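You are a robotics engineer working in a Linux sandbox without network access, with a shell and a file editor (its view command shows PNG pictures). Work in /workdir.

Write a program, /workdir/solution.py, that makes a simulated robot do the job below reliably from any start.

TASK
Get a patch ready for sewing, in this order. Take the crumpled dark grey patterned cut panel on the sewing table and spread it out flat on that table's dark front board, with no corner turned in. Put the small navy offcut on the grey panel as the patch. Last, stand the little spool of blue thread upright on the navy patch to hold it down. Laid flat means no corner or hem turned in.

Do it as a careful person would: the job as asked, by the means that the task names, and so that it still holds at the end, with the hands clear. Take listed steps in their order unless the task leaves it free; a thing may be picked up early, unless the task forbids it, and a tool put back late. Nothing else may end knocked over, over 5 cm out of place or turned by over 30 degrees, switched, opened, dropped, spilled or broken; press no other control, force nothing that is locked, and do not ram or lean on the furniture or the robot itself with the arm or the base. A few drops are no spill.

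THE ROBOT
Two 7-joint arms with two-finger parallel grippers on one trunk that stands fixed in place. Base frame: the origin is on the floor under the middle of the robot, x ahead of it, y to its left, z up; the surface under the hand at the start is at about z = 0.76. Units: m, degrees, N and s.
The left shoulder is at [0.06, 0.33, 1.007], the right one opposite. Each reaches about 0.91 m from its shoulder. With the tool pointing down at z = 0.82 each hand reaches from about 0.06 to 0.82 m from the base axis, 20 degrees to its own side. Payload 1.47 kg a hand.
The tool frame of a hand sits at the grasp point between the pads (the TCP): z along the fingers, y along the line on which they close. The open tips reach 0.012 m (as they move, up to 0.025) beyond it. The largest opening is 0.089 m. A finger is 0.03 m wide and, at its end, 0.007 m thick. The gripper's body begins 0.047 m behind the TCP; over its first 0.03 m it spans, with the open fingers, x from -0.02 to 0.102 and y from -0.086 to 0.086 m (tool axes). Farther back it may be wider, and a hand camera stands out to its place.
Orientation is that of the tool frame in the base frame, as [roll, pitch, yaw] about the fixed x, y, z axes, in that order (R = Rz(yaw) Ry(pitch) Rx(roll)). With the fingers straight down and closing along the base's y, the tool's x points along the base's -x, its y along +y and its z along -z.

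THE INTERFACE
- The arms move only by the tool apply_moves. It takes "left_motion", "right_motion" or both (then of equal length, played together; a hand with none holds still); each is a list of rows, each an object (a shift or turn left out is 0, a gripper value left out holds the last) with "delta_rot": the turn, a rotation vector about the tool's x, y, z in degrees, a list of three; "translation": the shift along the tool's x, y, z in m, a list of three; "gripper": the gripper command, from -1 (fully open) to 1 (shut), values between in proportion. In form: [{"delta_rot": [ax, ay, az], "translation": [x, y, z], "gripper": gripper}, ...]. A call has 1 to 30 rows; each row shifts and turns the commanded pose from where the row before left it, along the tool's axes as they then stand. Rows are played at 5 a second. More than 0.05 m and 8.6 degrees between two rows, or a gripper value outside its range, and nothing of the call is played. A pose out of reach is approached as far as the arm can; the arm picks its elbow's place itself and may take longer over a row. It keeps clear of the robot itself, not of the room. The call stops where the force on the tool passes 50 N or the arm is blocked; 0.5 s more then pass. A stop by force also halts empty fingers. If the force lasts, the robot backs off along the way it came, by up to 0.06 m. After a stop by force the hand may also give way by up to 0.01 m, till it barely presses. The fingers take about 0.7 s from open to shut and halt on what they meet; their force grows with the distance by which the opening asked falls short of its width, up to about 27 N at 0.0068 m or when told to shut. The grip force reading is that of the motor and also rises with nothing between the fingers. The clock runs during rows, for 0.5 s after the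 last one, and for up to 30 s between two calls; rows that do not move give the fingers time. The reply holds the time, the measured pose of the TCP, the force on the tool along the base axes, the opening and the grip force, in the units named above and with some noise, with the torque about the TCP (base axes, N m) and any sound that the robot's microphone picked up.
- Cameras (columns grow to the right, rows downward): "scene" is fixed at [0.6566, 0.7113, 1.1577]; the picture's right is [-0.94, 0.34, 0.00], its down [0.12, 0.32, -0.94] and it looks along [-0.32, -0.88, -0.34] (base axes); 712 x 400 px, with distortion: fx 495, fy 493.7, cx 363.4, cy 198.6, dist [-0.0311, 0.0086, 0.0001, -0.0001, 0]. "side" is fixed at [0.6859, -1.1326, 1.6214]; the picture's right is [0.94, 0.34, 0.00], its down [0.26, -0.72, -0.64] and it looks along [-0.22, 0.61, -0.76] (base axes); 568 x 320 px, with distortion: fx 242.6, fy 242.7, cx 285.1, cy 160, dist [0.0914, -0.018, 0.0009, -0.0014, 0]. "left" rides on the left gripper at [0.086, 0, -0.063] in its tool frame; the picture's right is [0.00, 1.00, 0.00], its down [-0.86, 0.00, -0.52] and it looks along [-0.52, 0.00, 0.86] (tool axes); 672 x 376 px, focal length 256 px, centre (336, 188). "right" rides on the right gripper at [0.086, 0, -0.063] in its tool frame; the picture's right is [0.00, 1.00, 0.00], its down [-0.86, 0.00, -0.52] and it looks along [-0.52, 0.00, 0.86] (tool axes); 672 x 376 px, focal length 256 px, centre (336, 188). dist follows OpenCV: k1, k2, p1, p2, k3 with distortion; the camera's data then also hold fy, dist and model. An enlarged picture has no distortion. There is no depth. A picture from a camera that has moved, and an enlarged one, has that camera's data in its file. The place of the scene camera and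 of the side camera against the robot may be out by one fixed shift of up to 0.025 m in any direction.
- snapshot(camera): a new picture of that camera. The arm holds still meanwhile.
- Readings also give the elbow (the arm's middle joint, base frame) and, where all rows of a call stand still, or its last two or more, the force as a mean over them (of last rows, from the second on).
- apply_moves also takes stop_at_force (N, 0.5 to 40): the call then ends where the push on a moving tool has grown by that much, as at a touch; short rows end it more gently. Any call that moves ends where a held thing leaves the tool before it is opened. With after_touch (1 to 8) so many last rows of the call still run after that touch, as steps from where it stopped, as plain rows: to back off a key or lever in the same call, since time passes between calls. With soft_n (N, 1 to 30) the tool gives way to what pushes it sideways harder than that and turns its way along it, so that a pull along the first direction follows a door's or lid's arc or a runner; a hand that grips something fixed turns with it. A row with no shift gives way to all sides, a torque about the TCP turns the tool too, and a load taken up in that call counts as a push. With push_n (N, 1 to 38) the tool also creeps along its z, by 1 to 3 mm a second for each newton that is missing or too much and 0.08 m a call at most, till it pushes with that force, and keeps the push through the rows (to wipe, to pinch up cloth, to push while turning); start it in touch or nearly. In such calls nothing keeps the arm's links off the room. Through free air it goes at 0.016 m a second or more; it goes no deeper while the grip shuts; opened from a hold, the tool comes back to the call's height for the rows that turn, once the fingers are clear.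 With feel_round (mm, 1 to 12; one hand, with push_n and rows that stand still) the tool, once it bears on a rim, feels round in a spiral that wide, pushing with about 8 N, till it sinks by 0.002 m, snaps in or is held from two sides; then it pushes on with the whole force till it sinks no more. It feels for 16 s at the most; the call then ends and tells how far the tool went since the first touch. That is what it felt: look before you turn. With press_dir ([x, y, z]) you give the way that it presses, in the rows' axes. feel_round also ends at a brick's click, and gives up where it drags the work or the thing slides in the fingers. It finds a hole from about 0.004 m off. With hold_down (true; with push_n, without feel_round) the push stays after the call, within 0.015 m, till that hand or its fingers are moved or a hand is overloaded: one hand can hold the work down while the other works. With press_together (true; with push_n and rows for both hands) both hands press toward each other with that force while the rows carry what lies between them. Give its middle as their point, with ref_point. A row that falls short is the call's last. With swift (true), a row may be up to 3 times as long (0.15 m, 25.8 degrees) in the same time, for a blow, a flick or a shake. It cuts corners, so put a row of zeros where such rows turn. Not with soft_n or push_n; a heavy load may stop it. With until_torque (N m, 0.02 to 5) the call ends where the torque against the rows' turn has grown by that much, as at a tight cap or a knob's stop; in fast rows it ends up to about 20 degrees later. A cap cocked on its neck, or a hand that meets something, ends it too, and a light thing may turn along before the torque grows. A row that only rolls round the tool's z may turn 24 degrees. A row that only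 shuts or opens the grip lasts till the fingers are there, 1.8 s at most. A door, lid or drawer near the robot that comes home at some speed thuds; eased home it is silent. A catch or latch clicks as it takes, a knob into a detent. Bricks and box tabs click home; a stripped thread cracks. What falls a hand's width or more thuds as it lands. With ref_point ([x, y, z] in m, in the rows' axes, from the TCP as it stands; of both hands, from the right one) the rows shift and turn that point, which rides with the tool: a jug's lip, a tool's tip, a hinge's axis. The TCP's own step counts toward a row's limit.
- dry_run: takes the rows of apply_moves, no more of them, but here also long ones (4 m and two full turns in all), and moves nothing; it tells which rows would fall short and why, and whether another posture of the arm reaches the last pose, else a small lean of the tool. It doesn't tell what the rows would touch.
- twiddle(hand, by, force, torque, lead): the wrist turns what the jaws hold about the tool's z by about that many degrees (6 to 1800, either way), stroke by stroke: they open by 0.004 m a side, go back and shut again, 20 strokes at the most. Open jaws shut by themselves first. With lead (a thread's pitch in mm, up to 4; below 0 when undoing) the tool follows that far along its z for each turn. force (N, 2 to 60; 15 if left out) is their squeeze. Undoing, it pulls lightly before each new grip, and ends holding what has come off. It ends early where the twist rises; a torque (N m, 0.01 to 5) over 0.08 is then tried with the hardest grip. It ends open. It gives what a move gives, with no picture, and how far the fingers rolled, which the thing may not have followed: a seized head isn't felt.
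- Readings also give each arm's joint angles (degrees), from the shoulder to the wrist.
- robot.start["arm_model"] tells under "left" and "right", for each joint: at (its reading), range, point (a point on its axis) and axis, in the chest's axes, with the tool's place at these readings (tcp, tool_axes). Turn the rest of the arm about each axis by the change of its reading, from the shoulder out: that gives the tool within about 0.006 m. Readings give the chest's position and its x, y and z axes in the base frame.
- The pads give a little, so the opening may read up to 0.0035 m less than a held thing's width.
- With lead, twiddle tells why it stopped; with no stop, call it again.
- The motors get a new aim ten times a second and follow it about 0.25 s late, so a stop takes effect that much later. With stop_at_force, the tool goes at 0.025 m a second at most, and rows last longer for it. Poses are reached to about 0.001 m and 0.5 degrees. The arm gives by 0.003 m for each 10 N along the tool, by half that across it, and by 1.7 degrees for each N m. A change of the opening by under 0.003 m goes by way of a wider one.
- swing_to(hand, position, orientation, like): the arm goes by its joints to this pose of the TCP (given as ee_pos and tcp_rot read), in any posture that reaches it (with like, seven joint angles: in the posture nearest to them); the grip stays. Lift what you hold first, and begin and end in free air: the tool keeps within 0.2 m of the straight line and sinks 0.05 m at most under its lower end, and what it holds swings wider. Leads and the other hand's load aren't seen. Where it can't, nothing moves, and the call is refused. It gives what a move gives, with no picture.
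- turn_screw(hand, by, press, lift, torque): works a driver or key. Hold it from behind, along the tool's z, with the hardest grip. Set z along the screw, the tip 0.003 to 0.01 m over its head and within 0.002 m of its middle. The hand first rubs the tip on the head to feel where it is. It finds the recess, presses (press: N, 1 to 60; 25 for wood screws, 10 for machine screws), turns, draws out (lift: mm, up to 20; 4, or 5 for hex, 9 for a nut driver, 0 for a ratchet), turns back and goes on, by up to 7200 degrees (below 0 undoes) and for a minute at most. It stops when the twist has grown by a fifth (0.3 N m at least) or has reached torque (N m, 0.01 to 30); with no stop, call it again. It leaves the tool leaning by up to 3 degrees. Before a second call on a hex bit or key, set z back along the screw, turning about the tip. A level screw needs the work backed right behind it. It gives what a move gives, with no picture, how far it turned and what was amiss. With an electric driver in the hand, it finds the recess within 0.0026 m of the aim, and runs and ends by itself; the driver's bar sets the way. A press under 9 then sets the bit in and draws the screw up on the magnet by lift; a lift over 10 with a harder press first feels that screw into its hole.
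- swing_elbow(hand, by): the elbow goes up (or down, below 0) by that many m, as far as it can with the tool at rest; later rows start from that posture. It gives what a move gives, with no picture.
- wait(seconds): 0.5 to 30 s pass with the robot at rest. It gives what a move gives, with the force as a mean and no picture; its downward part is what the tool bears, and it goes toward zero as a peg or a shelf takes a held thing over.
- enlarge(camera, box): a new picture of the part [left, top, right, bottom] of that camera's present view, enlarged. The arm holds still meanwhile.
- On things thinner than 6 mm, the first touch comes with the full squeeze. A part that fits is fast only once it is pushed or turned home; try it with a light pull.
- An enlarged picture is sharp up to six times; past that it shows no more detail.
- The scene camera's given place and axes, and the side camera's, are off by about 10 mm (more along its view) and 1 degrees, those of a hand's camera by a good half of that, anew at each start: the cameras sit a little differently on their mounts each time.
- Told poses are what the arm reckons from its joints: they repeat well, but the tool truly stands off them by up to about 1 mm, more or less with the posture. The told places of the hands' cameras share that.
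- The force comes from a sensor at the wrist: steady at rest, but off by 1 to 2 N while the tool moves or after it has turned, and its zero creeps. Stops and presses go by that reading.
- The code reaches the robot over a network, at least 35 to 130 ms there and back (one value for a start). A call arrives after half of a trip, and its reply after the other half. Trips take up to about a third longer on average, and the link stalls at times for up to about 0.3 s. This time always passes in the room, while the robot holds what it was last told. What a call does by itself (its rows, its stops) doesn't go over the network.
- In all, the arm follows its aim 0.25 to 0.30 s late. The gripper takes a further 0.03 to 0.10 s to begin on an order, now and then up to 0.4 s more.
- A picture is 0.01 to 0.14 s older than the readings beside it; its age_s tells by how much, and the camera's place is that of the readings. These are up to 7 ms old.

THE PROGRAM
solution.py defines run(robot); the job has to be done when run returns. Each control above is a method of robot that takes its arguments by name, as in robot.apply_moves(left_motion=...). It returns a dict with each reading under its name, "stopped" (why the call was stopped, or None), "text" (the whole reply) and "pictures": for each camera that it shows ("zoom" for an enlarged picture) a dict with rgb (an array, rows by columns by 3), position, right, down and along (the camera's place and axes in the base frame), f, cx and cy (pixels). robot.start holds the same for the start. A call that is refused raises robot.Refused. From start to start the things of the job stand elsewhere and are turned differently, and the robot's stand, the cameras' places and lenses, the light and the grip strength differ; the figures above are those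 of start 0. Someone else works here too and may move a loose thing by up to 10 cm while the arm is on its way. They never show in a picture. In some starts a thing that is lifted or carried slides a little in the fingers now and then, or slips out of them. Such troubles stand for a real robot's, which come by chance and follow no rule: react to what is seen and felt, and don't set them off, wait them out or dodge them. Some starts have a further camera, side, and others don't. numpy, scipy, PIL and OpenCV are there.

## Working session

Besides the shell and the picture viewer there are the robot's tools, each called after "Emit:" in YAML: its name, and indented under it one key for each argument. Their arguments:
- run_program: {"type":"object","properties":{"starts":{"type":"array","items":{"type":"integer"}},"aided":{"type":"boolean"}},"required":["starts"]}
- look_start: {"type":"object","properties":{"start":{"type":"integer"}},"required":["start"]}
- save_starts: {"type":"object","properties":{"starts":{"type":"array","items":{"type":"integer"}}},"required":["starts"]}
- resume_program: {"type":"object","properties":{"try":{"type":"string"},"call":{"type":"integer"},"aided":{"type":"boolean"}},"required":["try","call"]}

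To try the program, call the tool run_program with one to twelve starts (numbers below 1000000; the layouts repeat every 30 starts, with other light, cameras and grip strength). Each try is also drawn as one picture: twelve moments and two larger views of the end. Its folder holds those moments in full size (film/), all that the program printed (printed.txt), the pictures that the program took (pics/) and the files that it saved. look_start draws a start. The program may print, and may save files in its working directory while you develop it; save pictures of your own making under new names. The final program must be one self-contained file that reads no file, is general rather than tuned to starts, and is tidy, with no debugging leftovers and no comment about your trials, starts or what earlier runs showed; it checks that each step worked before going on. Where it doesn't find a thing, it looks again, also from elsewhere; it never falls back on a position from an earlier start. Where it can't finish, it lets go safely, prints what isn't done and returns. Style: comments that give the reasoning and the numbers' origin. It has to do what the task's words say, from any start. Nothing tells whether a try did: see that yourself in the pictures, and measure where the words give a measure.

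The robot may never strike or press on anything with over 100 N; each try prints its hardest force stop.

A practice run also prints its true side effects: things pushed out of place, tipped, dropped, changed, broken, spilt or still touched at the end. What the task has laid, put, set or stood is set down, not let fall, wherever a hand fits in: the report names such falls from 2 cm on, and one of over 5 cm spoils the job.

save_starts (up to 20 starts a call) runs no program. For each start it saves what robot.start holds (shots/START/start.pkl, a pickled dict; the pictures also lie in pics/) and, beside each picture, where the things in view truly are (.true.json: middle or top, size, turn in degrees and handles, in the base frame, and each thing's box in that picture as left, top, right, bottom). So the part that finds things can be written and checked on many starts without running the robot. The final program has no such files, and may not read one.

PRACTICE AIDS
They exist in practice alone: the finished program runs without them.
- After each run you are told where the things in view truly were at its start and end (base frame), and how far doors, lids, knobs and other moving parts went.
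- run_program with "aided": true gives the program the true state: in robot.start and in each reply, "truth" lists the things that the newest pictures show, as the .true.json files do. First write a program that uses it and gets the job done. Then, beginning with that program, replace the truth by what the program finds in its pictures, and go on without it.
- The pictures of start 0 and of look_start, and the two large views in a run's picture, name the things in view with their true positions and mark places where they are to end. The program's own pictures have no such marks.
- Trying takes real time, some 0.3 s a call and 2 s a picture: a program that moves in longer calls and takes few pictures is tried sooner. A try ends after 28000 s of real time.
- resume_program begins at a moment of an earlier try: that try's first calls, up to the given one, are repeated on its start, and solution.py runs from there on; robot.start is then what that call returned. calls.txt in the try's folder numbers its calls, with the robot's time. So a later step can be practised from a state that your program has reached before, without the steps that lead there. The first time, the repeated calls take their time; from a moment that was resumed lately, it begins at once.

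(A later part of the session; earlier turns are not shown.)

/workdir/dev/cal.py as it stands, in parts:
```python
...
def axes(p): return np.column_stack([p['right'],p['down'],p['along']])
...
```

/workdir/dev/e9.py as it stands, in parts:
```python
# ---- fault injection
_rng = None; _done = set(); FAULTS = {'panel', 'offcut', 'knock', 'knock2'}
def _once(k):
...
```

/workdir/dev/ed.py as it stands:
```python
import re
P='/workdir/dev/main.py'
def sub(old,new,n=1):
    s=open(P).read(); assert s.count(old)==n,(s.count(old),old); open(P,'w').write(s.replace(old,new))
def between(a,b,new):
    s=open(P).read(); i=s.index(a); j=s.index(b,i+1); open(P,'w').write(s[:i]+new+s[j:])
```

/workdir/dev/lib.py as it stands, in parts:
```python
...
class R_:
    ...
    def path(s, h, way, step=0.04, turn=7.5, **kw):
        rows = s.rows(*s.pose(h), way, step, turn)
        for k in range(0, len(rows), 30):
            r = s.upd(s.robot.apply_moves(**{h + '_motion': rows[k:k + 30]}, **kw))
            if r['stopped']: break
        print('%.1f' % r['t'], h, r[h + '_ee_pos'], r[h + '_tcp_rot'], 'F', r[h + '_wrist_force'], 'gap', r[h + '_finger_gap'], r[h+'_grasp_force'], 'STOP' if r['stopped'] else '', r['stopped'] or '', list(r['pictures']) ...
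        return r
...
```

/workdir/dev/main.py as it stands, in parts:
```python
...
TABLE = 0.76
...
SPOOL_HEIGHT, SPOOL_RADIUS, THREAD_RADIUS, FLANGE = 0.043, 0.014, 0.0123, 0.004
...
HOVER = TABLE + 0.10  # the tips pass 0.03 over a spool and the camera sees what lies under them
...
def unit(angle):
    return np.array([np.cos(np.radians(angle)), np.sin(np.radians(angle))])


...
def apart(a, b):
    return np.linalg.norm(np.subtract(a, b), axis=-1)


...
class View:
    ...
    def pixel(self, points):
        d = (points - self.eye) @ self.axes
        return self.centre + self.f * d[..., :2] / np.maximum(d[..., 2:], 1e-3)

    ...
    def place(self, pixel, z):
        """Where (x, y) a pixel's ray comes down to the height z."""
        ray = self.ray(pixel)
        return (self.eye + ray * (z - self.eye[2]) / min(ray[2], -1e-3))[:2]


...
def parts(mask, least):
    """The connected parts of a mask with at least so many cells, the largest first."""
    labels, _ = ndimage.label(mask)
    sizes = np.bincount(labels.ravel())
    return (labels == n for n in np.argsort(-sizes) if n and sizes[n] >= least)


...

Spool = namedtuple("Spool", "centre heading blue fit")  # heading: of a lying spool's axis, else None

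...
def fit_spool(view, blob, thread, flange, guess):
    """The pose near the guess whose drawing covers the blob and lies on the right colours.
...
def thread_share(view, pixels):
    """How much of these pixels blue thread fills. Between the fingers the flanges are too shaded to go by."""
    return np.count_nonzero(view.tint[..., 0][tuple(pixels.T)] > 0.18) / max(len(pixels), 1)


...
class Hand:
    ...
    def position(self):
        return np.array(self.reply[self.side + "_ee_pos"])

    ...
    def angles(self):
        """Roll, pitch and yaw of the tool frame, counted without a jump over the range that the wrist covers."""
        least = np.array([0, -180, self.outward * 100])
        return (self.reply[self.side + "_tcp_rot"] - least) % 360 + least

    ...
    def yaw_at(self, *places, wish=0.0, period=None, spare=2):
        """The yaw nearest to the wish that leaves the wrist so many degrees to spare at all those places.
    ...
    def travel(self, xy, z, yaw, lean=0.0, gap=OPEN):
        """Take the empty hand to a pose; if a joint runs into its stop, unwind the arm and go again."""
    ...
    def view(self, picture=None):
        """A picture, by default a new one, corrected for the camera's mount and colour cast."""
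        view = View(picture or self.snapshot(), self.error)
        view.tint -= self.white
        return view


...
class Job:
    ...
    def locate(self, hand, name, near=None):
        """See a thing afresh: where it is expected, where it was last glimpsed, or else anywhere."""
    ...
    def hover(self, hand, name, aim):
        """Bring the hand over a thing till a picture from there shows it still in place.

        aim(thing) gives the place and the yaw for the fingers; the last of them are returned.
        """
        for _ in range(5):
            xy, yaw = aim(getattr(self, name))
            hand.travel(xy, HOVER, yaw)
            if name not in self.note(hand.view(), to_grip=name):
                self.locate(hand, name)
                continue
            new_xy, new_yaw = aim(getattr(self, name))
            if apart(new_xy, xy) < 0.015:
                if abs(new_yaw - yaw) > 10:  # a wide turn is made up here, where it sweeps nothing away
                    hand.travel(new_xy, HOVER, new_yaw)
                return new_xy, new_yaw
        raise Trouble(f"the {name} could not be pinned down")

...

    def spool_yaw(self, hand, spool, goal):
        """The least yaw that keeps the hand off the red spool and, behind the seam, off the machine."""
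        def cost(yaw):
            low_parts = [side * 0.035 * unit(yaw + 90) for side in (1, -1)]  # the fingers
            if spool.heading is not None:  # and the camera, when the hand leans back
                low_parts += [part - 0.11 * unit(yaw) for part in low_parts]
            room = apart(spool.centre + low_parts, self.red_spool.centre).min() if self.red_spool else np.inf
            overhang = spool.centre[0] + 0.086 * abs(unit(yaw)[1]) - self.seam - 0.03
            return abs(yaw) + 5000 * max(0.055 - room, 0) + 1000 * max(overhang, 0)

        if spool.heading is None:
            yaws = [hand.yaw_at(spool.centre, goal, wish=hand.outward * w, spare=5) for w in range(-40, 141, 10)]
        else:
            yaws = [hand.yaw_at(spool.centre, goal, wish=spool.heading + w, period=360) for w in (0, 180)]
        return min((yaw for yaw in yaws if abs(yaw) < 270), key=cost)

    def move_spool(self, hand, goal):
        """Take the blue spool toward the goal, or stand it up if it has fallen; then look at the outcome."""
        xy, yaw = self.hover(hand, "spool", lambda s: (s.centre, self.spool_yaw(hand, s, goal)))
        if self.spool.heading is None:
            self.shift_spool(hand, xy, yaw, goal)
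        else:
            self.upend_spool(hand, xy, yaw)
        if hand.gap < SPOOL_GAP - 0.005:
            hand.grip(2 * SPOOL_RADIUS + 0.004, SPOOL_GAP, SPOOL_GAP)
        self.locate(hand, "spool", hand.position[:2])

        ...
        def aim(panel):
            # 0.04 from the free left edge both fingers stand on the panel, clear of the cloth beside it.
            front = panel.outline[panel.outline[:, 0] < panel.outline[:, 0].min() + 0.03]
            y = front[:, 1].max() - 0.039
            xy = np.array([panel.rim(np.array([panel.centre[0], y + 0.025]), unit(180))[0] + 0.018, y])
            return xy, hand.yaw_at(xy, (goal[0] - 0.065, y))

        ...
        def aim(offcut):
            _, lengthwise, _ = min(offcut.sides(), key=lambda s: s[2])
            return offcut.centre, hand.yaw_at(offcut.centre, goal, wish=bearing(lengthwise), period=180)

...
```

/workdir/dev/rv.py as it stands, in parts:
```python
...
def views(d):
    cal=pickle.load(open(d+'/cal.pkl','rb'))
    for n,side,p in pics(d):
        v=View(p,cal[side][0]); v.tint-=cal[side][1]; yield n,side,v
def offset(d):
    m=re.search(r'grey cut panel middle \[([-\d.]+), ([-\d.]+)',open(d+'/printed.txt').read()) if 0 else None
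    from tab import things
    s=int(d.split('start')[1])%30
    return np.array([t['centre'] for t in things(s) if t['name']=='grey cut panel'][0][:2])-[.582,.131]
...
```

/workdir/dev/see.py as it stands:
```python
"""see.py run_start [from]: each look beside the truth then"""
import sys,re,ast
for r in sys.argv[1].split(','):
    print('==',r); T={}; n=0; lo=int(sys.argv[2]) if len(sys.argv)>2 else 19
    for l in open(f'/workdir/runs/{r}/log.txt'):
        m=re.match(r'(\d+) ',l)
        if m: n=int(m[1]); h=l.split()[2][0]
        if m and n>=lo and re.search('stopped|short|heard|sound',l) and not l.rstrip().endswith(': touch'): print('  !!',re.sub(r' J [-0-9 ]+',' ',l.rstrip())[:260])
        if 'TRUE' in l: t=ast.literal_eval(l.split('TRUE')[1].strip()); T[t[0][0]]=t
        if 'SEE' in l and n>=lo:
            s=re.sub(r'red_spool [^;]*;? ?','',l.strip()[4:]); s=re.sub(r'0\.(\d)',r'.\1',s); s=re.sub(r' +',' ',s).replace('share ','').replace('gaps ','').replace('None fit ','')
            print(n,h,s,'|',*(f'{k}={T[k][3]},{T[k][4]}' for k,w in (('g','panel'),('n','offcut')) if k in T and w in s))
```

View /tmp/m.png

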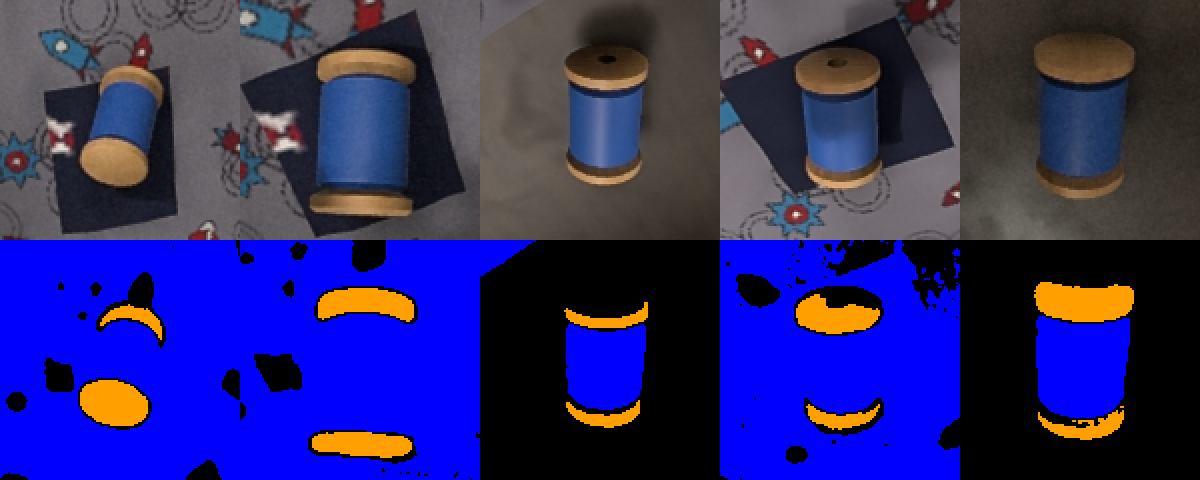

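```bash
cd /workdir && cp dev/main.py dev/main_018.py && cat > /tmp/p.py <<'EOF'
import sys; sys.path.insert(0,'/workdir/dev')
from ed import *
between('def find_spools(','def thread_share(','''def top_to_foot(view, centre, heading):
    """A lying spool's heading from its top to its foot: only the top's face has a hole, dark in its middle."""
    if unit(heading) @ (view.eye[:2] - centre) > 0:
        heading += 180
    aside, up = np.mgrid[-0.008:0.0081:0.001, -0.005:0.0051:0.001]
    face = np.dstack([centre - SPOOL_HEIGHT / 2 * unit(heading) + aside[..., None] * unit(heading + 90),
                      TABLE + SPOOL_RADIUS + up])
    light = cv2.remap(view.tint[..., 2], view.pixel(face).astype(np.float32), None, cv2.INTER_LINEAR)
    dip = (np.minimum(light[:-12], light[12:]) - light[6:-6]).max()
    top_to_foot.dip = dip
    return heading if dip > 0.15 else heading + 180


def find_spools(view, low, high):
    """The spools in view, best fit first: blue thread between wooden flanges, or red between white ones."""
    blue, red, light = np.moveaxis(view.tint, -1, 0)
    light = light - np.percentile(light, 30)  # against the board, which fills much of any view
    wood = (light > 0.2) & (blue < -0.22) & (red > 0.13) & (red < 0.4)
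    shaded_wood = (blue < -0.3) & (red > 0.17) & (red < 0.45)
    white = (light > 0.6) & (np.abs(blue) < 0.2) & (red < 0.25)
    spools = []
    # The search starts from plain thread colour, or from a flange, which hides the thread from above
    # and then has to stand out all round. Blur pales the thread's rim, so the fit takes a laxer limit.
    for is_blue, seeds, height, least, thread, flange in (
            (True, (blue > 0.35) & (red < -0.22), SPOOL_RADIUS, -np.inf, blue > 0.1, wood | shaded_wood),
            (True, wood, SPOOL_HEIGHT, 0.35, blue > 0.1, wood),
            (False, red > 0.6, SPOOL_RADIUS, -np.inf, red > 0.35, white),
            (False, white, SPOOL_HEIGHT, 0.35, red > 0.35, white)):
        for blob in parts(seeds & (view.clear > 0), 30):
            pixels = np.argwhere(blob)[:, ::-1]
            guess = view.place(pixels.mean(0), TABLE + height)
            width = 2 * SPOOL_RADIUS * view.f / ((np.append(guess, TABLE + height) - view.eye) @ view.axes[:, 2])
            cut_off = pixels.min() < 3 or (pixels.max(0) + 3 >= blob.shape[::-1]).any()
            if cut_off or (guess < low).any() or (guess > high).any() or not 0.2 < len(pixels) / width ** 2 < 2.5:
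                continue
            pose, fit, contrast = fit_spool(view, blob, thread, flange, guess)
            if fit > 0.6 and contrast > least:
                heading = top_to_foot(view, pose[:2], pose[2]) if len(pose) > 2 else None
                spools.append(Spool(pose[:2], heading, is_blue, fit))
    return sorted(spools, key=lambda s: -s.fit)


''')
EOF
python3 /tmp/p.py; cat > dev/t7.py <<'EOF'
"""old against new spool finder on all logged views"""
import sys; sys.path.insert(0,'/workdir/dev')
import main, main_018 as old
from rv import *
from multiprocessing import Pool
np.set_printoptions(precision=3,suppress=True)
def one(d):
    out=[]; o=offset(d); low,high=o+[.185,-1],o+[.605,.245]; N=0
    for n,side,v in views(d):
        lo=np.maximum(low,v.eye[:2]-.35); hi=np.maximum(np.minimum(high,v.eye[:2]+(.55,.35)),lo+.05); N+=1
        a=next((s for s in old.find_spools(v,lo,hi) if s.blue),None); b=next((s for s in main.find_spools(v,lo,hi) if s.blue),None)
        f=lambda s: s and f'{s.centre} {s.heading} {s.fit:.2f}'
        if b and b.heading is not None:
            main.top_to_foot(v,b.centre,b.heading); e=v.eye-np.append(b.centre,.774)
            out.append(f'{d[14:]}:{n} L {a and round(a.fit,2)} -> {b.heading%360:.0f} {b.fit:.2f} dip {main.top_to_foot.dip:.2f} ang {np.degrees(np.arcsin(abs(e[:2]@unit(b.heading))/np.linalg.norm(e))):.0f}')
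        elif bool(a)!=bool(b) or a and (apart(a.centre,b.centre)>.0015 or a.heading!=b.heading): out.append(f'{d[14:]}:{n} {f(a)} -> {f(b)}')
    return N,out
if __name__=='__main__':
    cv2.setNumThreads(1)
    R=Pool(4).map(one,[d for r in sys.argv[1:] for d in sorted(glob.glob(f'/workdir/runs/{r}_start*')) if os.path.exists(d+'/cal.pkl')])
    print(sum(n for n,_ in R),'views'); print('\n'.join(l for _,o in R for l in o))
EOF
time python3 dev/t7.py 013 015 016 018
```

```text
724 views
013_start13:1 [ 0.486 -0.376] None 0.86 -> [ 0.487 -0.377] None 0.95
013_start13:65 [ 0.43  -0.399] None 0.74 -> [ 0.428 -0.399] None 0.95
013_start29:23 [ 0.275 -0.272] None 0.85 -> [ 0.277 -0.273] None 0.94
013_start29:95 None -> [0.408 0.161] None 0.68
013_start4:5 [ 0.493 -0.312] None 0.87 -> [ 0.492 -0.313] None 0.89
013_start4:7 [ 0.494 -0.312] None 0.79 -> [ 0.493 -0.312] None 0.89
015_start12:70 [ 0.317 -0.002] 90.0 0.94 -> None
015_start17:5 [ 0.574 -0.415] None 0.80 -> [ 0.573 -0.414] None 0.87
015_start17:81 None -> [ 0.573 -0.412] None 0.92
015_start17:83 None -> [ 0.573 -0.41 ] None 0.88
015_start19:10 [0.492 0.175] None 0.91 -> [0.493 0.177] None 0.98
015_start19:16 [0.495 0.178] None 0.82 -> [0.493 0.178] None 0.96
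015_start19:26 None -> [0.494 0.175] None 0.95
015_start19:79 None -> [ 0.44  -0.109] None 0.65
015_start26:65 None -> [ 0.382 -0.326] None 0.84
015_start26:67 L None -> 188 0.89 dip 0.02 ang 0
015_start26:71 None -> [ 0.416 -0.051] None 0.82
015_start3:10 [ 0.368 -0.224] None 0.85 -> [ 0.367 -0.223] None 0.89
015_start3:18 [ 0.371 -0.269] 85.0 0.88 -> [ 0.367 -0.224] None 0.93
016_start0:50 [ 0.332 -0.102] None 0.84 -> [ 0.333 -0.1  ] None 0.93
016_start22:106 [ 0.417 -0.237] 107.5 0.87 -> None
016_start22:112 None -> [0.388 0.049] None 0.91
016_start22:126 L 0.9 -> 105 0.90 dip 0.06 ang 10
016_start22:128 L 0.9 -> 110 0.90 dip 0.04 ang 13
016_start22:130 L 0.9 -> 110 0.90 dip 0.05 ang 13
016_start22:134 L 0.89 -> 102 0.89 dip 0.07 ang 8
016_start22:157 None -> [0.344 0.123] None 0.88
016_start22:171 L None -> 269 0.94 dip 0.09 ang 0
016_start22:221 [0.414 0.051] 72.5 0.87 -> None
016_start22:225 [0.412 0.09 ] 72.5 0.87 -> None
016_start23:16 [ 0.408 -0.13 ] None 0.84 -> [ 0.408 -0.129] None 0.93
016_start23:34 [ 0.407 -0.131] None 0.84 -> [ 0.407 -0.129] None 0.92
016_start23:38 [ 0.407 -0.132] None 0.83 -> [ 0.406 -0.13 ] None 0.93
016_start23:42 [ 0.407 -0.132] None 0.83 -> [ 0.407 -0.13 ] None 0.93
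016_start23:46 [ 0.407 -0.132] None 0.83 -> [ 0.407 -0.13 ] None 0.93
016_start23:50 [ 0.407 -0.131] None 0.85 -> [ 0.407 -0.13 ] None 0.94
016_start28:75 [ 0.298 -0.174] None 0.87 -> [ 0.298 -0.172] None 0.95
018_start0:111 L 0.92 -> 174 0.93 dip -0.03 ang 5
018_start0:113 L 0.71 -> 175 0.90 dip 0.08 ang 29
018_start0:137 [ 0.369 -0.102] 72.5 0.88 -> None
018_start0:139 [ 0.372 -0.066] 71.25 0.84 -> None
018_start0:141 L 0.84 -> 108 0.85 dip 0.02 ang 10
018_start0:143 L 0.88 -> 254 0.88 dip 0.09 ang 13
018_start0:147 L 0.88 -> 255 0.88 dip 0.05 ang 12
018_start0:149 L 0.88 -> 254 0.88 dip 0.07 ang 12
018_start0:168 L 0.63 -> 164 0.63 dip -0.17 ang 3
018_start0:172 L 0.68 -> 168 0.68 dip -0.16 ang 8
018_start0:176 L 0.7 -> 165 0.70 dip -0.13 ang 8
018_start0:180 L 0.67 -> 170 0.67 dip -0.02 ang 8
018_start0:184 L 0.67 -> 165 0.67 dip -0.07 ang 7
018_start0:188 L 0.67 -> 165 0.67 dip -0.20 ang 7
018_start23:34 [ 0.407 -0.134] None 0.84 -> [ 0.407 -0.132] None 0.93
018_start23:49 [ 0.409 -0.134] None 0.85 -> [ 0.409 -0.132] None 0.94
018_start23:121 L 0.9 -> 161 0.92 dip -0.01 ang 6
018_start23:123 L 0.79 -> 160 0.85 dip 0.01 ang 30
018_start23:177 L 0.94 -> 161 0.94 dip -0.00 ang 8
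018_start23:179 L 0.85 -> 342 0.86 dip 0.23 ang 30
018_start23:199 None -> [ 0.351 -0.097] None 0.65
018_start23:201 None -> [ 0.351 -0.097] None 0.60
018_start28:124 [ 0.297 -0.173] None 0.74 -> [ 0.297 -0.171] None 0.93
018_start28:196 [ 0.296 -0.173] None 0.77 -> [ 0.296 -0.171] None 0.94
018_start28:208 L 0.85 -> 131 0.92 dip -0.07 ang 4
018_start28:210 L 0.81 -> 129 0.94 dip -0.00 ang 31
018_start28:240 [0.297 0.012] 105.0 0.92 -> None
018_start28:242 [0.304 0.026] 72.5 0.92 -> None
018_start28:246 L 0.92 -> 105 0.92 dip 0.03 ang 10
018_start28:252 L 0.92 -> 255 0.90 dip 0.03 ang 9
018_start28:254 L 0.92 -> 252 0.92 dip 0.02 ang 11
018_start28:271 L 0.91 -> 124 0.90 dip 0.03 ang 6
018_start28:273 L 0.91 -> 121 0.94 dip -0.02 ang 2
018_start28:275 L 0.66 -> 302 0.84 dip 0.74 ang 31
018_start28:288 L 0.95 -> 240 0.95 dip 0.05 ang 21
018_start28:290 L None -> 239 0.93 dip 1.15 ang 31
018_start28:292 L 0.94 -> 239 0.94 dip 0.05 ang 5
018_start28:294 L None -> 240 0.94 dip 0.95 ang 31
018_start28:296 L 0.94 -> 240 0.94 dip 0.00 ang 5
018_start28:298 L None -> 240 0.93 dip 1.04 ang 31
018_start28:300 L 0.95 -> 239 0.94 dip 0.00 ang 4
018_start28:302 L None -> 239 0.93 dip 0.84 ang 31
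018_start28:304 L 0.94 -> 240 0.94 dip -0.02 ang 5
018_start28:306 L None -> 240 0.93 dip 1.11 ang 31
018_start28:308 L 0.94 -> 240 0.94 dip -0.04 ang 5
018_start5:167 None -> [ 0.372 -0.391] None 0.90
018_start5:171 L 0.72 -> 232 0.91 dip 0.03 ang 11
018_start5:173 [ 0.411 -0.041] 87.5 0.75 -> None
018_start5:175 [ 0.413 -0.02 ] 85.0 0.67 -> None
018_start5:177 [ 0.412 -0.001] 87.5 0.74 -> None
018_start5:179 [0.414 0.02 ] 87.5 0.74 -> None
018_start5:181 [0.415 0.038] 85.0 0.71 -> None
018_start5:198 L 0.9 -> 151 0.90 dip -0.00 ang 8
018_start5:200 L 0.81 -> 150 0.82 dip 0.05 ang 31
018_start9:105 L 0.94 -> 319 0.93 dip 0.06 ang 9
018_start9:107 L 0.85 -> 140 0.93 dip 0.02 ang 30
018_start9:163 L 0.86 -> 119 0.88 dip -0.03 ang 4
018_start9:165 L 0.78 -> 299 0.88 dip 0.51 ang 30
018_start9:196 L 0.94 -> 100 0.94 dip 0.05 ang 6
real	3m1.805s
user	5m51.743s
sys	0m0.547s
```

```bash
cd /workdir && python3 - <<'EOF'
import pickle,numpy as np
for h in('left','right'):
    a=[pickle.load(open(f'shots/{i}/start.pkl','rb')) for i in range(40)]
    print(h,sorted({int(s[h+'_joint angles'][6]) for s in a}), sorted({int(abs(s[h+'_tcp_rot'][2])) for s in a}))
EOF
cat > /tmp/p.py <<'EOF'
import sys; sys.path.insert(0,'/workdir/dev')
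from ed import *
sub('''    top_to_foot.dip = dip
    return heading if dip > 0.15 else heading + 180
''','''    return heading if dip > 0.15 else heading + 180  # the wood's grain stays under 0.1
''')
sub('''# heading: of a lying spool's axis, else None''','''# heading: of a lying spool, top to foot; else None''')
sub('''        """Roll, pitch and yaw of the tool frame, counted without a jump over the range that the wrist covers."""
        least = np.array([0, -180, self.outward * 100])
''','''        """Roll, pitch and yaw of the tool frame, the yaw counted on without a jump as the last joint turns."""
        least = np.array([0, -180, self.outward * (self.reply[self.side + "_joint angles"][6] + 180)])
''')
sub('''                self.locate(hand, name)
                continue
            new_xy, new_yaw = aim(getattr(self, name))
            if apart(new_xy, xy) < 0.015:
                if abs(new_yaw - yaw) > 10:  # a wide turn is made up here, where it sweeps nothing away
                    hand.travel(new_xy, HOVER, new_yaw)
''','''                self.locate(hand, name)
            new_xy, new_yaw = aim(getattr(self, name))
            if apart(new_xy, xy) < 0.015:
                if abs(new_yaw - yaw) > 10 or hand.position[2] > HOVER + 0.01:
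                    hand.travel(new_xy, HOVER, new_yaw)  # up here a wide turn sweeps nothing away
''')
between('''    def spool_yaw(''','''    def move_spool(''','''    def spool_yaw(self, hand, spool, goal):
        """The least yaw that keeps the hand off the red spool and, behind the seam, off the machine."""
        def cost(yaw):
            fingers = [spool.centre + side * 0.035 * unit(yaw + 90) for side in (1, -1)]
            room = apart(fingers, self.red_spool.centre).min() if self.red_spool else np.inf
            overhang = spool.centre[0] + 0.086 * abs(unit(yaw)[1]) - self.seam - 0.03
            return abs(yaw) + 5000 * max(0.055 - room, 0) + 1000 * max(overhang, 0)

        if spool.heading is not None:  # no choice: the end toward the camera will be the upper one
            return hand.yaw_at(spool.centre, wish=spool.heading, period=360)
        return min((hand.yaw_at(spool.centre, goal, wish=hand.outward * wish, spare=5)
                    for wish in range(-40, 141, 10)), key=cost)

''')
EOF
python3 /tmp/p.py; sed -i "s/FAULTS = {'panel', 'offcut', 'knock', 'knock2'}/FAULTS = {'knock', 'knock2'}/" dev/e9.py; sed -i 's/main.top_to_foot(v,b.centre,b.heading); //; s/ dip {main.top_to_foot.dip:.2f}//' dev/t7.py
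python3 dev/see.py 018_start28 | sed -E 's/spool [^|]*//' | awk '$1<197' | cut -c1-170;  python3 dev/see.py 018_start5 | sed -E 's/spool [^|]*//' | awk '$1<149' | cut -c1-170
```

```text
left [-152, -151, -150, -149, -148, -147, -146, -144, -143, -141, -140, -139, -138, -137, -135] [179, 180]
right [-155, -154, -151, -150, -145, -139, -138, -137, -136, 142, 146, 148, 150, 151, 152, 153, 155, 157, 158, 161, 163] [179, 180]
21 l panel [.575 .183] .461 [2.7 3.6 3.6 .8] | g=0.59,0.787
27 l FAULT PANEL |
34 l panel [.484 .2 ] .595 [4.6 2.4 3.1 6.9] | g=0.6,0.803
36 l panel [.487 .196] .530 [2.7 5.4 1.5 6.9] | g=0.6,0.803
38 l panel [.484 .198] .561 [3.7 4.3 .9 3.6] | g=0.6,0.803
51 l panel [.324 .212] .735 [1.9 1.1 1.4 1.1] | g=0.72,0.784
59 l panel [.333 .12 ] 1.004 [1. 1.7 1.2 2.3] | g=0.99,0.766
62 r offcut [ .378 -.243] .982 [2. 1.1 .9 .5]; | n=1.0,0.767
68 r FAULT OFFCUT |
75 r offcut [.343 .024] .611 [1.9 2.1 1.8 1.2]; panel [.332 .11 ] 1.126 [ 1.9 1.9 27.5 1. ]; | g=0.99,0.766 n=0.65,0.772
77 r offcut [.345 .024] .633 [1.3 3.1 1.9 1.7] | n=0.65,0.772
84 r offcut [.343 .017] .666 [2.9 1.9 3.3 .9] | n=0.69,0.77
100 r offcut [.333 .108] .546 [2.6 1. 2.4 2.7]; panel [.329 .126] 1.024 [2.2 .4 .8 1.7]; | g=1.0,0.766 n=0.6,0.776
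102 r offcut [.336 .109] .575 [3.6 1.2 1.9 2. ] | n=0.6,0.776
109 r offcut [.338 .098] .608 [3.4 .7 2.9 1. ] | n=0.65,0.775
124 r offcut [.327 .136] .653 [2.9 2.5 3.4 1.3]; panel [.338 .11 ] 1.018 [1.6 0. 1.3 1.7]; | g=1.0,0.766 n=0.7,0.776
126 r offcut [.329 .137] .671 [3.1 2. 4.5 1.1] | n=0.7,0.776
133 r offcut [.334 .133] .701 [3. 2.2 4.4 1.6] | n=0.71,0.775
148 r offcut [.33 .114] .637 [3.7 2.2 2.7 2.2]; panel [.335 .119] 1.028 [1.2 .9 1.2 1.2]; | g=1.0,0.766 n=0.68,0.776
150 r offcut [.329 .109] .694 [2.5 4.3 1.6 2.4]; panel [.335 .118] 1.034 [1.1 .9 .8 2.5] | g=1.0,0.766 n=0.68,0.776
157 r offcut [.324 .117] .727 [3.4 2.9 1.9 2.4]; panel [.332 .123] 1.021 [1.4 .9 1.6 8.1] | g=1.0,0.765 n=0.75,0.771
172 r offcut [.334 .124] .593 [4.1 3. 3.2 1.7]; panel [.322 .131] 1.026 [1.7 .9 1.2 1.1]; | g=1.0,0.765 n=0.66,0.775
174 r offcut [.331 .119] .601 [2.6 4.1 1.6 3.8] | n=0.66,0.775
181 r offcut [.337 .117] .760 [2.8 5.5 2.4 2.3]; panel [.33 .122] 1.033 [.9 .9 1.1 1.2] | g=1.0,0.765 n=0.81,0.77
196 r offcut [.324 .131] 1.024 [3.7 2.8 2.7 1.9]; panel [.332 .121] 1.025 [1.5 .9 1.1 1.1]; | g=1.0,0.765 n=1.0,0.765
196 r FAULT KNOCK |
  !! 204 334.8 r [0.2981, -0.1678, 0.8211] [179.7, -48.0, 125.9] F -0.1 gap 0.0 22.7 {'stop_at_force': 3} stopped in row 1 (right hand): the held thing left the tool; the
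  !! 284 441.6 r [0.3504, -0.0602, 0.8085] [-180.0, -0.2, 90.0] F 0.0 gap 0.0 22.3 stopped in row 8 (right hand): the held thing left the tool; the commanded pose is now 
21 l panel [.629 .136] .506 [2.3 8. 4.6 .8] | g=0.59,0.787
27 l FAULT PANEL |
34 l panel [.613 .149] .532 [3.8 4.2 .6 2.4] | g=0.6,0.804
36 l panel [.614 .149] .542 [3.8 3.8 0. 3.3] | g=0.6,0.804
49 l panel [.385 .16 ] .497 [11.9 1.7 1.4 7.5] | g=0.49,0.809
57 l  |
59 l panel [.362 .083] 1.004 [3.4 2.1 4.5 1.2] | g=0.98,0.771
67 l panel [.387 .076] 1.014 [1.7 2.1 5.9 1.7] | g=0.98,0.771
75 l panel [.4 .071] 1.011 [1.8 2.1 6.3 1. ] | g=0.99,0.771
83 l panel [.387 .075] 1.023 [1.7 2. 6.4 1.3] | g=1.0,0.768
91 l panel [.4 .07] 1.020 [2.4 2.3 6. 1.6] | g=0.99,0.767
99 l panel [.387 .076] 1.022 [1.1 2.1 1.1 2.1] | g=1.0,0.767
107 l panel [.401 .072] 1.021 [1.9 1.8 1.7 .9] | g=1.0,0.767
115 l panel [.396 .059] 1.023 [2.8 2.5 .8 1.2] | g=1.0,0.767
118 r offcut [ .43 -.292] .965 [2.3 1.5 .9 1.1]; | n=1.0,0.767
124 r FAULT OFFCUT |
131 r offcut [ .409 -.044] .918 [2.6 1.6 2. 1.8]; panel [.397 .047] 1.133 [ 3.1 15.3 1.8 1.3];  | g=1.0,0.767 n=0.99,0.769
133 r offcut [ .409 -.043] .937 [2.9 2.3 1.5 1.2] | n=0.99,0.769
148 r offcut [.393 .045] 1.001 [3.1 3.4 3.5 2.7]; panel [.396 .06 ] 1.011 [2.3 2.1 1.5 1. ] | g=1.0,0.767 n=1.0,0.765
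148 r FAULT KNOCK |
```

```bash
cd /workdir && cat dev/main.py dev/e9.py dev/log.py > solution.py; python3 -c "import solution"
```

```text
(no output)
```

Emit:
run_program:
  starts: [0,5,13,20]
  aided: true

```text
start 0: the program ran to its end; ended at 303 s after 195 calls; force stops 0; side effects: none; picture: runs/019_start0/film.png
truly, at the start (base frame, m): grey cut panel middle [0.582, 0.131, 0.769], its own corners [[0.505, 0.182, 0.76], [0.5, 0.08, 0.76], [0.653, 0.084, 0.76], [0.665, 0.165, 0.761]], 59% lying open; dark front board top [0.355, -0.41, 0.76], turned -90.0 degrees; navy offcut middle [0.38, -0.292, 0.761], its own corners [[0.341, -0.264, 0.76], [0.349, -0.323, 0.761], [0.418, -0.321, 0.76], [0.41, -0.263, 0.767]], 100% lying open; thread spool middle [0.334, -0.098, 0.781], turned -67.0 degrees; left needle tension knob middle [0.608, -0.453, 1.031], turned to 90.0 degrees (shut 0.0, open 180.0); pair of shorts middle [0.64, -0.014, 0.773], its own corners (two of the hem, then the upper outer ends) [[0.463, 0.1, 0.762], [0.475, -0.155, 0.763], [0.81, -0.078, 0.792], [0.812, 0.074, 0.778]], the middle of its top edge [0.807, -0.004, 0.768], 67% lying open; phone connector middle [0.553, 0.201, 0.763], turned -90.0 degrees; oil filler lid middle [0.686, -0.335, 1.058], turned to -0.0 degrees (shut 0.0, open 110.0); middle needle tension knob middle [0.608, -0.475, 0.979], turned to 90.0 degrees (shut 0.0, open 180.0); small printed cut panel middle [0.685, 0.057, 0.768], its own corners [[0.616, 0.111, 0.791], [0.602, 0.006, 0.76], [0.755, 0.014, 0.761], [0.756, 0.137, 0.773]], 60% lying open; foot pressure knob middle [0.702, -0.199, 1.074], turned to 90.0 degrees (shut 0.0, open 180.0); phone middle [0.605, -0.274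, 0.818], turned 90.0 degrees; large thread cone middle [0.687, 0.302, 1.004], turned -90.0 degrees; needle bar middle [0.688, -0.202, 0.883], slid to 0.0 (shut 0.0, open 0.018); right needle tension knob middle [0.614, -0.495, 0.936], turned to 90.0 degrees (shut 0.0, open 180.0); thread spool middle [0.305, -0.46, 0.781], turned -90.0 degrees
truly, at the end (base frame, m): grey cut panel middle [0.343, 0.067, 0.761], its own corners [[0.253, 0.137, 0.76], [0.264, -0.008, 0.762], [0.43, -0.001, 0.763], [0.418, 0.142, 0.762]], 100% lying open; dark front board top [0.355, -0.41, 0.76], turned -90.0 degrees; navy offcut middle [0.342, 0.069, 0.762], its own corners [[0.303, 0.097, 0.762], [0.311, 0.038, 0.763], [0.381, 0.04, 0.761], [0.373, 0.1, 0.762]], 100% lying open; thread spool middle [0.342, 0.068, 0.783], turned -154.0 degrees; phone connector middle [0.553, 0.201, 0.763], turned -89.0 degrees; pair of shorts middle [0.64, -0.014, 0.773], its own corners (two of the hem, then the upper outer ends) [[0.461, 0.099, 0.762], [0.475, -0.155, 0.763], [0.81, -0.078, 0.792], [0.812, 0.074, 0.778]], the middle of its top edge [0.807, -0.004, 0.768], 68% lying open; large thread cone middle [0.687, 0.302, 1.004], turned -90.0 degrees; red cut panel middle [0.621, 0.396, 0.77], its own corners [[0.538, 0.44, 0.76], [0.552, 0.272, 0.76], [0.689, 0.362, 0.796], [0.701, 0.495, 0.76]], 54% lying open; small printed cut panel middle [0.685, 0.059, 0.767], its own corners [[0.605, 0.129, 0.763], [0.602, 0.006, 0.76], [0.755, 0.014, 0.761], [0.758, 0.136, 0.773]], 64% lying open; charging cable middle [0.709, 0.197, 0.796]; foot pressure knob middle [0.702, -0.199, 1.074], turned to 90.0 degrees (shut 0.0, open 180.0); phone middle [0.605, -0.274, 0.818], turned 90.0 degrees; mottled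 offcut middle [0.704, 0.312, 0.772], its own corners [[0.639, 0.345, 0.76], [0.637, 0.276, 0.766], [0.757, 0.276, 0.795], [0.759, 0.372, 0.762]], 54% lying open
truly, parts that move: left needle tension knob turns from 0 (shut) to 180 (open) degrees: 90 at the start, 90 to 90 on the way, 90 at the end; oil filler lid turns from 0 (shut) to 110 (open) degrees: -0 at the start, -0 to -0 on the way, -0 at the end; middle needle tension knob turns from 0 (shut) to 180 (open) degrees: 90 at the start, 90 to 90 on the way, 90 at the end; foot pressure knob turns from 0 (shut) to 180 (open) degrees: 90 at the start, 90 to 90 on the way, 90 at the end; needle bar slides from 0 (shut) to 18 (open) mm: 0 at the start, 0 to 0 on the way, 0 at the end; right needle tension knob turns from 0 (shut) to 180 (open) degrees: 90 at the start, 90 to 90 on the way, 90 at the end; looper cover door turns from 0 (shut) to 80 (open) degrees: -0 at the start, -0 to -0 on the way, -0 at the end; spreader tension knob turns from 0 (shut) to 180 (open) degrees: 90 at the start, 90 to 90 on the way, 90 at the end
Done: the panel lies flat on the board, the patch on it, and the spool stands on the patch.

start 5: the program ran to its end; ended at 342 s after 228 calls; force stops 0; side effects: none; picture: runs/019_start5/film.png
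truly, at the start (base frame, m): grey cut panel middle [0.632, 0.131, 0.769], its own corners [[0.555, 0.182, 0.76], [0.55, 0.08, 0.76], [0.703, 0.084, 0.76], [0.715, 0.165, 0.761]], 59% lying open; dark front board top [0.405, -0.41, 0.76], turned -90.0 degrees; navy offcut middle [0.43, -0.292, 0.761], its own corners [[0.391, -0.264, 0.76], [0.399, -0.323, 0.761], [0.468, -0.321, 0.76], [0.46, -0.263, 0.767]], 100% lying open; thread spool middle [0.35, -0.331, 0.781], turned 94.0 degrees; thread spool middle [0.516, -0.36, 0.781], turned -90.0 degrees; left needle tension knob middle [0.658, -0.453, 1.031], turned to 90.0 degrees (shut 0.0, open 180.0); middle needle tension knob middle [0.658, -0.475, 0.979], turned to 90.0 degrees (shut 0.0, open 180.0); right needle tension knob middle [0.664, -0.495, 0.936], turned to 90.0 degrees (shut 0.0, open 180.0); phone middle [0.655, -0.274, 0.818], turned 90.0 degrees; oil filler lid middle [0.736, -0.335, 1.058], turned to -0.0 degrees (shut 0.0, open 110.0); spreader tension knob middle [0.663, -0.508, 0.889], turned to 90.0 degrees (shut 0.0, open 180.0); looper cover door middle [0.676, -0.396, 0.812], turned to -0.0 degrees (shut 0.0, open 80.0); looper tension knob middle [0.654, -0.516, 0.851], turned to 90.0 degrees (shut 0.0, open 180.0); folded steel cover middle [0.643, -0.378, 0.764], turned -90.0 degrees; foot pressure knob middle [0.752, -0.199, 1.074], turned to 90.0 degrees (shut 0.0, open 180.0); needle bar middle [0.738, -0.202, 0.883], slid to 0.0 (shut 0.0, open 0.018)
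truly, at the end (base frame, m): grey cut panel middle [0.391, 0.066, 0.761], its own corners [[0.286, 0.104, 0.76], [0.34, -0.03, 0.763], [0.495, 0.028, 0.763], [0.441, 0.162, 0.76]], 100% lying open; dark front board top [0.405, -0.41, 0.76], turned -90.0 degrees; navy offcut middle [0.391, 0.068, 0.762], its own corners [[0.344, 0.07, 0.763], [0.383, 0.025, 0.763], [0.439, 0.067, 0.761], [0.397, 0.106, 0.764]], 100% lying open; thread spool middle [0.392, 0.065, 0.783], turned -99.0 degrees; phone connector middle [0.603, 0.201, 0.763], turned -89.0 degrees; pair of shorts middle [0.69, -0.014, 0.773], its own corners (two of the hem, then the upper outer ends) [[0.511, 0.099, 0.762], [0.525, -0.155, 0.763], [0.86, -0.078, 0.792], [0.862, 0.074, 0.778]], the middle of its top edge [0.857, -0.004, 0.768], 68% lying open; small printed cut panel middle [0.735, 0.059, 0.767], its own corners [[0.655, 0.129, 0.763], [0.652, 0.006, 0.76], [0.805, 0.014, 0.761], [0.809, 0.136, 0.774]], 64% lying open; large thread cone middle [0.737, 0.302, 1.004], turned -90.0 degrees; charging cable middle [0.759, 0.197, 0.796]; red cut panel middle [0.671, 0.396, 0.77], its own corners [[0.588, 0.44, 0.76], [0.602, 0.272, 0.76], [0.739, 0.361, 0.796], [0.751, 0.495, 0.76]], 54% lying open; needle bar middle [0.738, -0.202, 0.883], slid to 0.0 (shut 0.0, open 0.018); foot pressure knob middle [0.752, -0.199, 1.074], turned to 90.0 degrees (shut 0.0, open 180.0); presser foot middle [0.747, -0.202, 0.853], slid to -0.0 (shut 0.0, open 0.008); phone middle [0.655, -0.274, 0.818], turned 90.0 degrees
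truly, parts that move: left needle tension knob turns from 0 (shut) to 180 (open) degrees: 90 at the start, 90 to 90 on the way, 90 at the end; middle needle tension knob turns from 0 (shut) to 180 (open) degrees: 90 at the start, 90 to 90 on the way, 90 at the end; right needle tension knob turns from 0 (shut) to 180 (open) degrees: 90 at the start, 90 to 90 on the way, 90 at the end; oil filler lid turns from 0 (shut) to 110 (open) degrees: -0 at the start, -0 to -0 on the way, -0 at the end; spreader tension knob turns from 0 (shut) to 180 (open) degrees: 90 at the start, 90 to 90 on the way, 90 at the end; looper cover door turns from 0 (shut) to 80 (open) degrees: -0 at the start, -0 to -0 on the way, -0 at the end; looper tension knob turns from 0 (shut) to 180 (open) degrees: 90 at the start, 90 to 90 on the way, 90 at the end; foot pressure knob turns from 0 (shut) to 180 (open) degrees: 90 at the start, 90 to 90 on the way, 90 at the end
Done: the panel lies flat on the board, the patch on it, and the spool stands on the patch.

start 13: the program ran to its end; ended at 297 s after 199 calls; force stops 0; side effects: none; picture: runs/019_start13/film.png
truly, at the start (base frame, m): grey cut panel middle [0.632, 0.181, 0.769], its own corners [[0.555, 0.232, 0.76], [0.55, 0.13, 0.76], [0.703, 0.134, 0.76], [0.715, 0.215, 0.761]], 59% lying open; dark front board top [0.405, -0.36, 0.76], turned -90.0 degrees; navy offcut middle [0.43, -0.242, 0.761], its own corners [[0.391, -0.214, 0.76], [0.399, -0.273, 0.761], [0.468, -0.271, 0.76], [0.46, -0.213, 0.767]], 100% lying open; thread spool middle [0.484, -0.375, 0.781], turned 67.0 degrees; thread spool middle [0.355, -0.342, 0.781], turned -90.0 degrees; left needle tension knob middle [0.658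, -0.403, 1.031], turned to 90.0 degrees (shut 0.0, open 180.0); middle needle tension knob middle [0.658, -0.425, 0.979], turned to 90.0 degrees (shut 0.0, open 180.0); oil filler lid middle [0.736, -0.285, 1.058], turned to -0.0 degrees (shut 0.0, open 110.0); right needle tension knob middle [0.664, -0.445, 0.936], turned to 90.0 degrees (shut 0.0, open 180.0); phone middle [0.655, -0.224, 0.818], turned 90.0 degrees; spreader tension knob middle [0.663, -0.458, 0.889], turned to 90.0 degrees (shut 0.0, open 180.0); looper cover door middle [0.676, -0.346, 0.812], turned to -0.0 degrees (shut 0.0, open 80.0); needle bar middle [0.738, -0.152, 0.883], slid to 0.0 (shut 0.0, open 0.018); looper tension knob middle [0.654, -0.466, 0.851], turned to 90.0 degrees (shut 0.0, open 180.0); folded steel cover middle [0.643, -0.328, 0.764], turned -90.0 degrees; presser foot middle [0.747, -0.152, 0.853], slid to -0.0 (shut 0.0, open 0.008)
truly, at the end (base frame, m): grey cut panel middle [0.363, 0.101, 0.761], its own corners [[0.273, 0.169, 0.76], [0.286, 0.023, 0.763], [0.451, 0.035, 0.763], [0.436, 0.178, 0.76]], 100% lying open; dark front board top [0.405, -0.36, 0.76], turned -90.0 degrees; navy offcut middle [0.366, 0.1, 0.762], its own corners [[0.325, 0.126, 0.762], [0.337, 0.068, 0.765], [0.406, 0.074, 0.761], [0.395, 0.133, 0.761]], 100% lying open; thread spool middle [0.366, 0.099, 0.783], turned -153.0 degrees; phone connector middle [0.603, 0.251, 0.763], turned -89.0 degrees; pair of shorts middle [0.69, 0.036, 0.773], its own corners (two of the hem, then the upper outer ends) [[0.512, 0.149, 0.762], [0.526, -0.105, 0.763], [0.86, -0.028, 0.792], [0.862, 0.124, 0.778]], the middle of its top edge [0.857, 0.046, 0.768], 68% lying open; small printed cut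 panel middle [0.735, 0.109, 0.767], its own corners [[0.655, 0.179, 0.763], [0.652, 0.056, 0.76], [0.805, 0.064, 0.761], [0.809, 0.186, 0.774]], 64% lying open; large thread cone middle [0.737, 0.352, 1.004], turned -90.0 degrees; red cut panel middle [0.671, 0.446, 0.77], its own corners [[0.588, 0.49, 0.76], [0.602, 0.322, 0.76], [0.739, 0.411, 0.796], [0.751, 0.545, 0.76]], 54% lying open; charging cable middle [0.759, 0.247, 0.796]; phone middle [0.655, -0.224, 0.818], turned 90.0 degrees
truly, parts that move: left needle tension knob turns from 0 (shut) to 180 (open) degrees: 90 at the start, 90 to 90 on the way, 90 at the end; middle needle tension knob turns from 0 (shut) to 180 (open) degrees: 90 at the start, 90 to 90.9 on the way, 90.9 at the end; oil filler lid turns from 0 (shut) to 110 (open) degrees: -0 at the start, -0 to -0 on the way, -0 at the end; right needle tension knob turns from 0 (shut) to 180 (open) degrees: 90 at the start, 90 to 90 on the way, 90 at the end; spreader tension knob turns from 0 (shut) to 180 (open) degrees: 90 at the start, 90 to 90 on the way, 90 at the end; looper cover door turns from 0 (shut) to 80 (open) degrees: -0 at the start, -0 to -0 on the way, -0 at the end; needle bar slides from 0 (shut) to 18 (open) mm: 0 at the start, 0 to 0 on the way, 0 at the end; looper tension knob turns from 0 (shut) to 180 (open) degrees: 90 at the start, 90 to 90 on the way, 90 at the end
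Done: the panel lies flat on the board, the patch on it, and the spool stands on the patch.

start 20: the program ran to its end; ended at 269 s after 186 calls; force stops 0; side effects: none; picture: runs/019_start20/film.png
truly, at the start (base frame, m): grey cut panel middle [0.632, 0.181, 0.769], its own corners [[0.555, 0.232, 0.76], [0.55, 0.13, 0.76], [0.703, 0.134, 0.76], [0.715, 0.215, 0.761]], 59% lying open; dark front board top [0.405, -0.36, 0.76], turned -90.0 degrees; navy offcut middle [0.43, -0.242, 0.761], its own corners [[0.391, -0.214, 0.76], [0.399, -0.273, 0.761], [0.468, -0.271, 0.76], [0.46, -0.213, 0.767]], 100% lying open; thread spool middle [0.309, -0.177, 0.781], turned -104.0 degrees; thread spool middle [0.355, -0.11, 0.781], turned -90.0 degrees; left needle tension knob middle [0.658, -0.403, 1.031], turned to 90.0 degrees (shut 0.0, open 180.0); phone connector middle [0.603, 0.251, 0.763], turned -90.0 degrees; middle needle tension knob middle [0.658, -0.425, 0.979], turned to 90.0 degrees (shut 0.0, open 180.0); pair of shorts middle [0.69, 0.036, 0.773], its own corners (two of the hem, then the upper outer ends) [[0.513, 0.15, 0.762], [0.526, -0.105, 0.763], [0.86, -0.028, 0.792], [0.862, 0.124, 0.778]], the middle of its top edge [0.857, 0.046, 0.768], 67% lying open; oil filler lid middle [0.736, -0.285, 1.058], turned to -0.0 degrees (shut 0.0, open 110.0); phone middle [0.655, -0.224, 0.818], turned 90.0 degrees; right needle tension knob middle [0.664, -0.445, 0.936], turned to 90.0 degrees (shut 0.0, open 180.0); small printed cut panel middle [0.735, 0.107, 0.768], its own corners [[0.666, 0.161, 0.791], [0.652, 0.056, 0.76], [0.805, 0.064, 0.761], [0.806, 0.187, 0.773]], 60% lying open; foot pressure knob middle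 [0.752, -0.149, 1.074], turned to 90.0 degrees (shut 0.0, open 180.0); spreader tension knob middle [0.663, -0.458, 0.889], turned to 90.0 degrees (shut 0.0, open 180.0); large thread cone middle [0.737, 0.352, 1.004], turned -90.0 degrees
truly, at the end (base frame, m): grey cut panel middle [0.386, 0.119, 0.761], its own corners [[0.296, 0.187, 0.76], [0.309, 0.042, 0.762], [0.474, 0.052, 0.763], [0.461, 0.196, 0.76]], 100% lying open; dark front board top [0.405, -0.36, 0.76], turned -90.0 degrees; navy offcut middle [0.389, 0.119, 0.762], its own corners [[0.349, 0.145, 0.763], [0.359, 0.087, 0.763], [0.429, 0.093, 0.761], [0.418, 0.152, 0.762]], 100% lying open; thread spool middle [0.389, 0.12, 0.783], turned 129.0 degrees; thread spool middle [0.355, -0.11, 0.781], turned -90.0 degrees; phone connector middle [0.603, 0.251, 0.763], turned -89.0 degrees; pair of shorts middle [0.69, 0.036, 0.773], its own corners (two of the hem, then the upper outer ends) [[0.511, 0.148, 0.762], [0.526, -0.105, 0.763], [0.86, -0.028, 0.792], [0.862, 0.124, 0.778]], the middle of its top edge [0.857, 0.046, 0.768], 68% lying open; small printed cut panel middle [0.735, 0.109, 0.767], its own corners [[0.655, 0.179, 0.763], [0.652, 0.056, 0.76], [0.805, 0.064, 0.761], [0.809, 0.186, 0.774]], 64% lying open; large thread cone middle [0.737, 0.352, 1.004], turned -90.0 degrees; charging cable middle [0.759, 0.247, 0.796]; red cut panel middle [0.671, 0.446, 0.77], its own corners [[0.588, 0.49, 0.76], [0.602, 0.322, 0.76], [0.739, 0.411, 0.796], [0.751, 0.545, 0.76]], 54% lying open; needle bar middle [0.738, -0.152, 0.883], slid to 0.0 (shut 0.0, open 0.018); narrow printed cut panel middle [0.781, 0.009, 0.77], its own corners [[0.703, 0.082, 0.769], [0.73, -0.062, 0.785], [0.855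, -0.039, 0.791], [0.832, 0.067, 0.783]], 57% lying open; foot pressure knob middle [0.752, -0.149, 1.074], turned to 90.0 degrees (shut 0.0, open 180.0); presser foot middle [0.747, -0.152, 0.853], slid to -0.0 (shut 0.0, open 0.008); phone middle [0.655, -0.224, 0.818], turned 90.0 degrees
truly, parts that move: left needle tension knob turns from 0 (shut) to 180 (open) degrees: 90 at the start, 90 to 90 on the way, 90 at the end; middle needle tension knob turns from 0 (shut) to 180 (open) degrees: 90 at the start, 90 to 90 on the way, 90 at the end; oil filler lid turns from 0 (shut) to 110 (open) degrees: -0 at the start, -0 to -0 on the way, -0 at the end; right needle tension knob turns from 0 (shut) to 180 (open) degrees: 90 at the start, 90 to 90 on the way, 90 at the end; foot pressure knob turns from 0 (shut) to 180 (open) degrees: 90 at the start, 90 to 90 on the way, 90 at the end; spreader tension knob turns from 0 (shut) to 180 (open) degrees: 90 at the start, 90 to 90 on the way, 90 at the end; looper tension knob turns from 0 (shut) to 180 (open) degrees: 90 at the start, 90 to 90 on the way, 90 at the end; looper cover door turns from 0 (shut) to 80 (open) degrees: -0 at the start, -0 to -0 on the way, -0 at the end
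Done: the panel lies flat on the board, the patch on it, and the spool stands on the patch.
```

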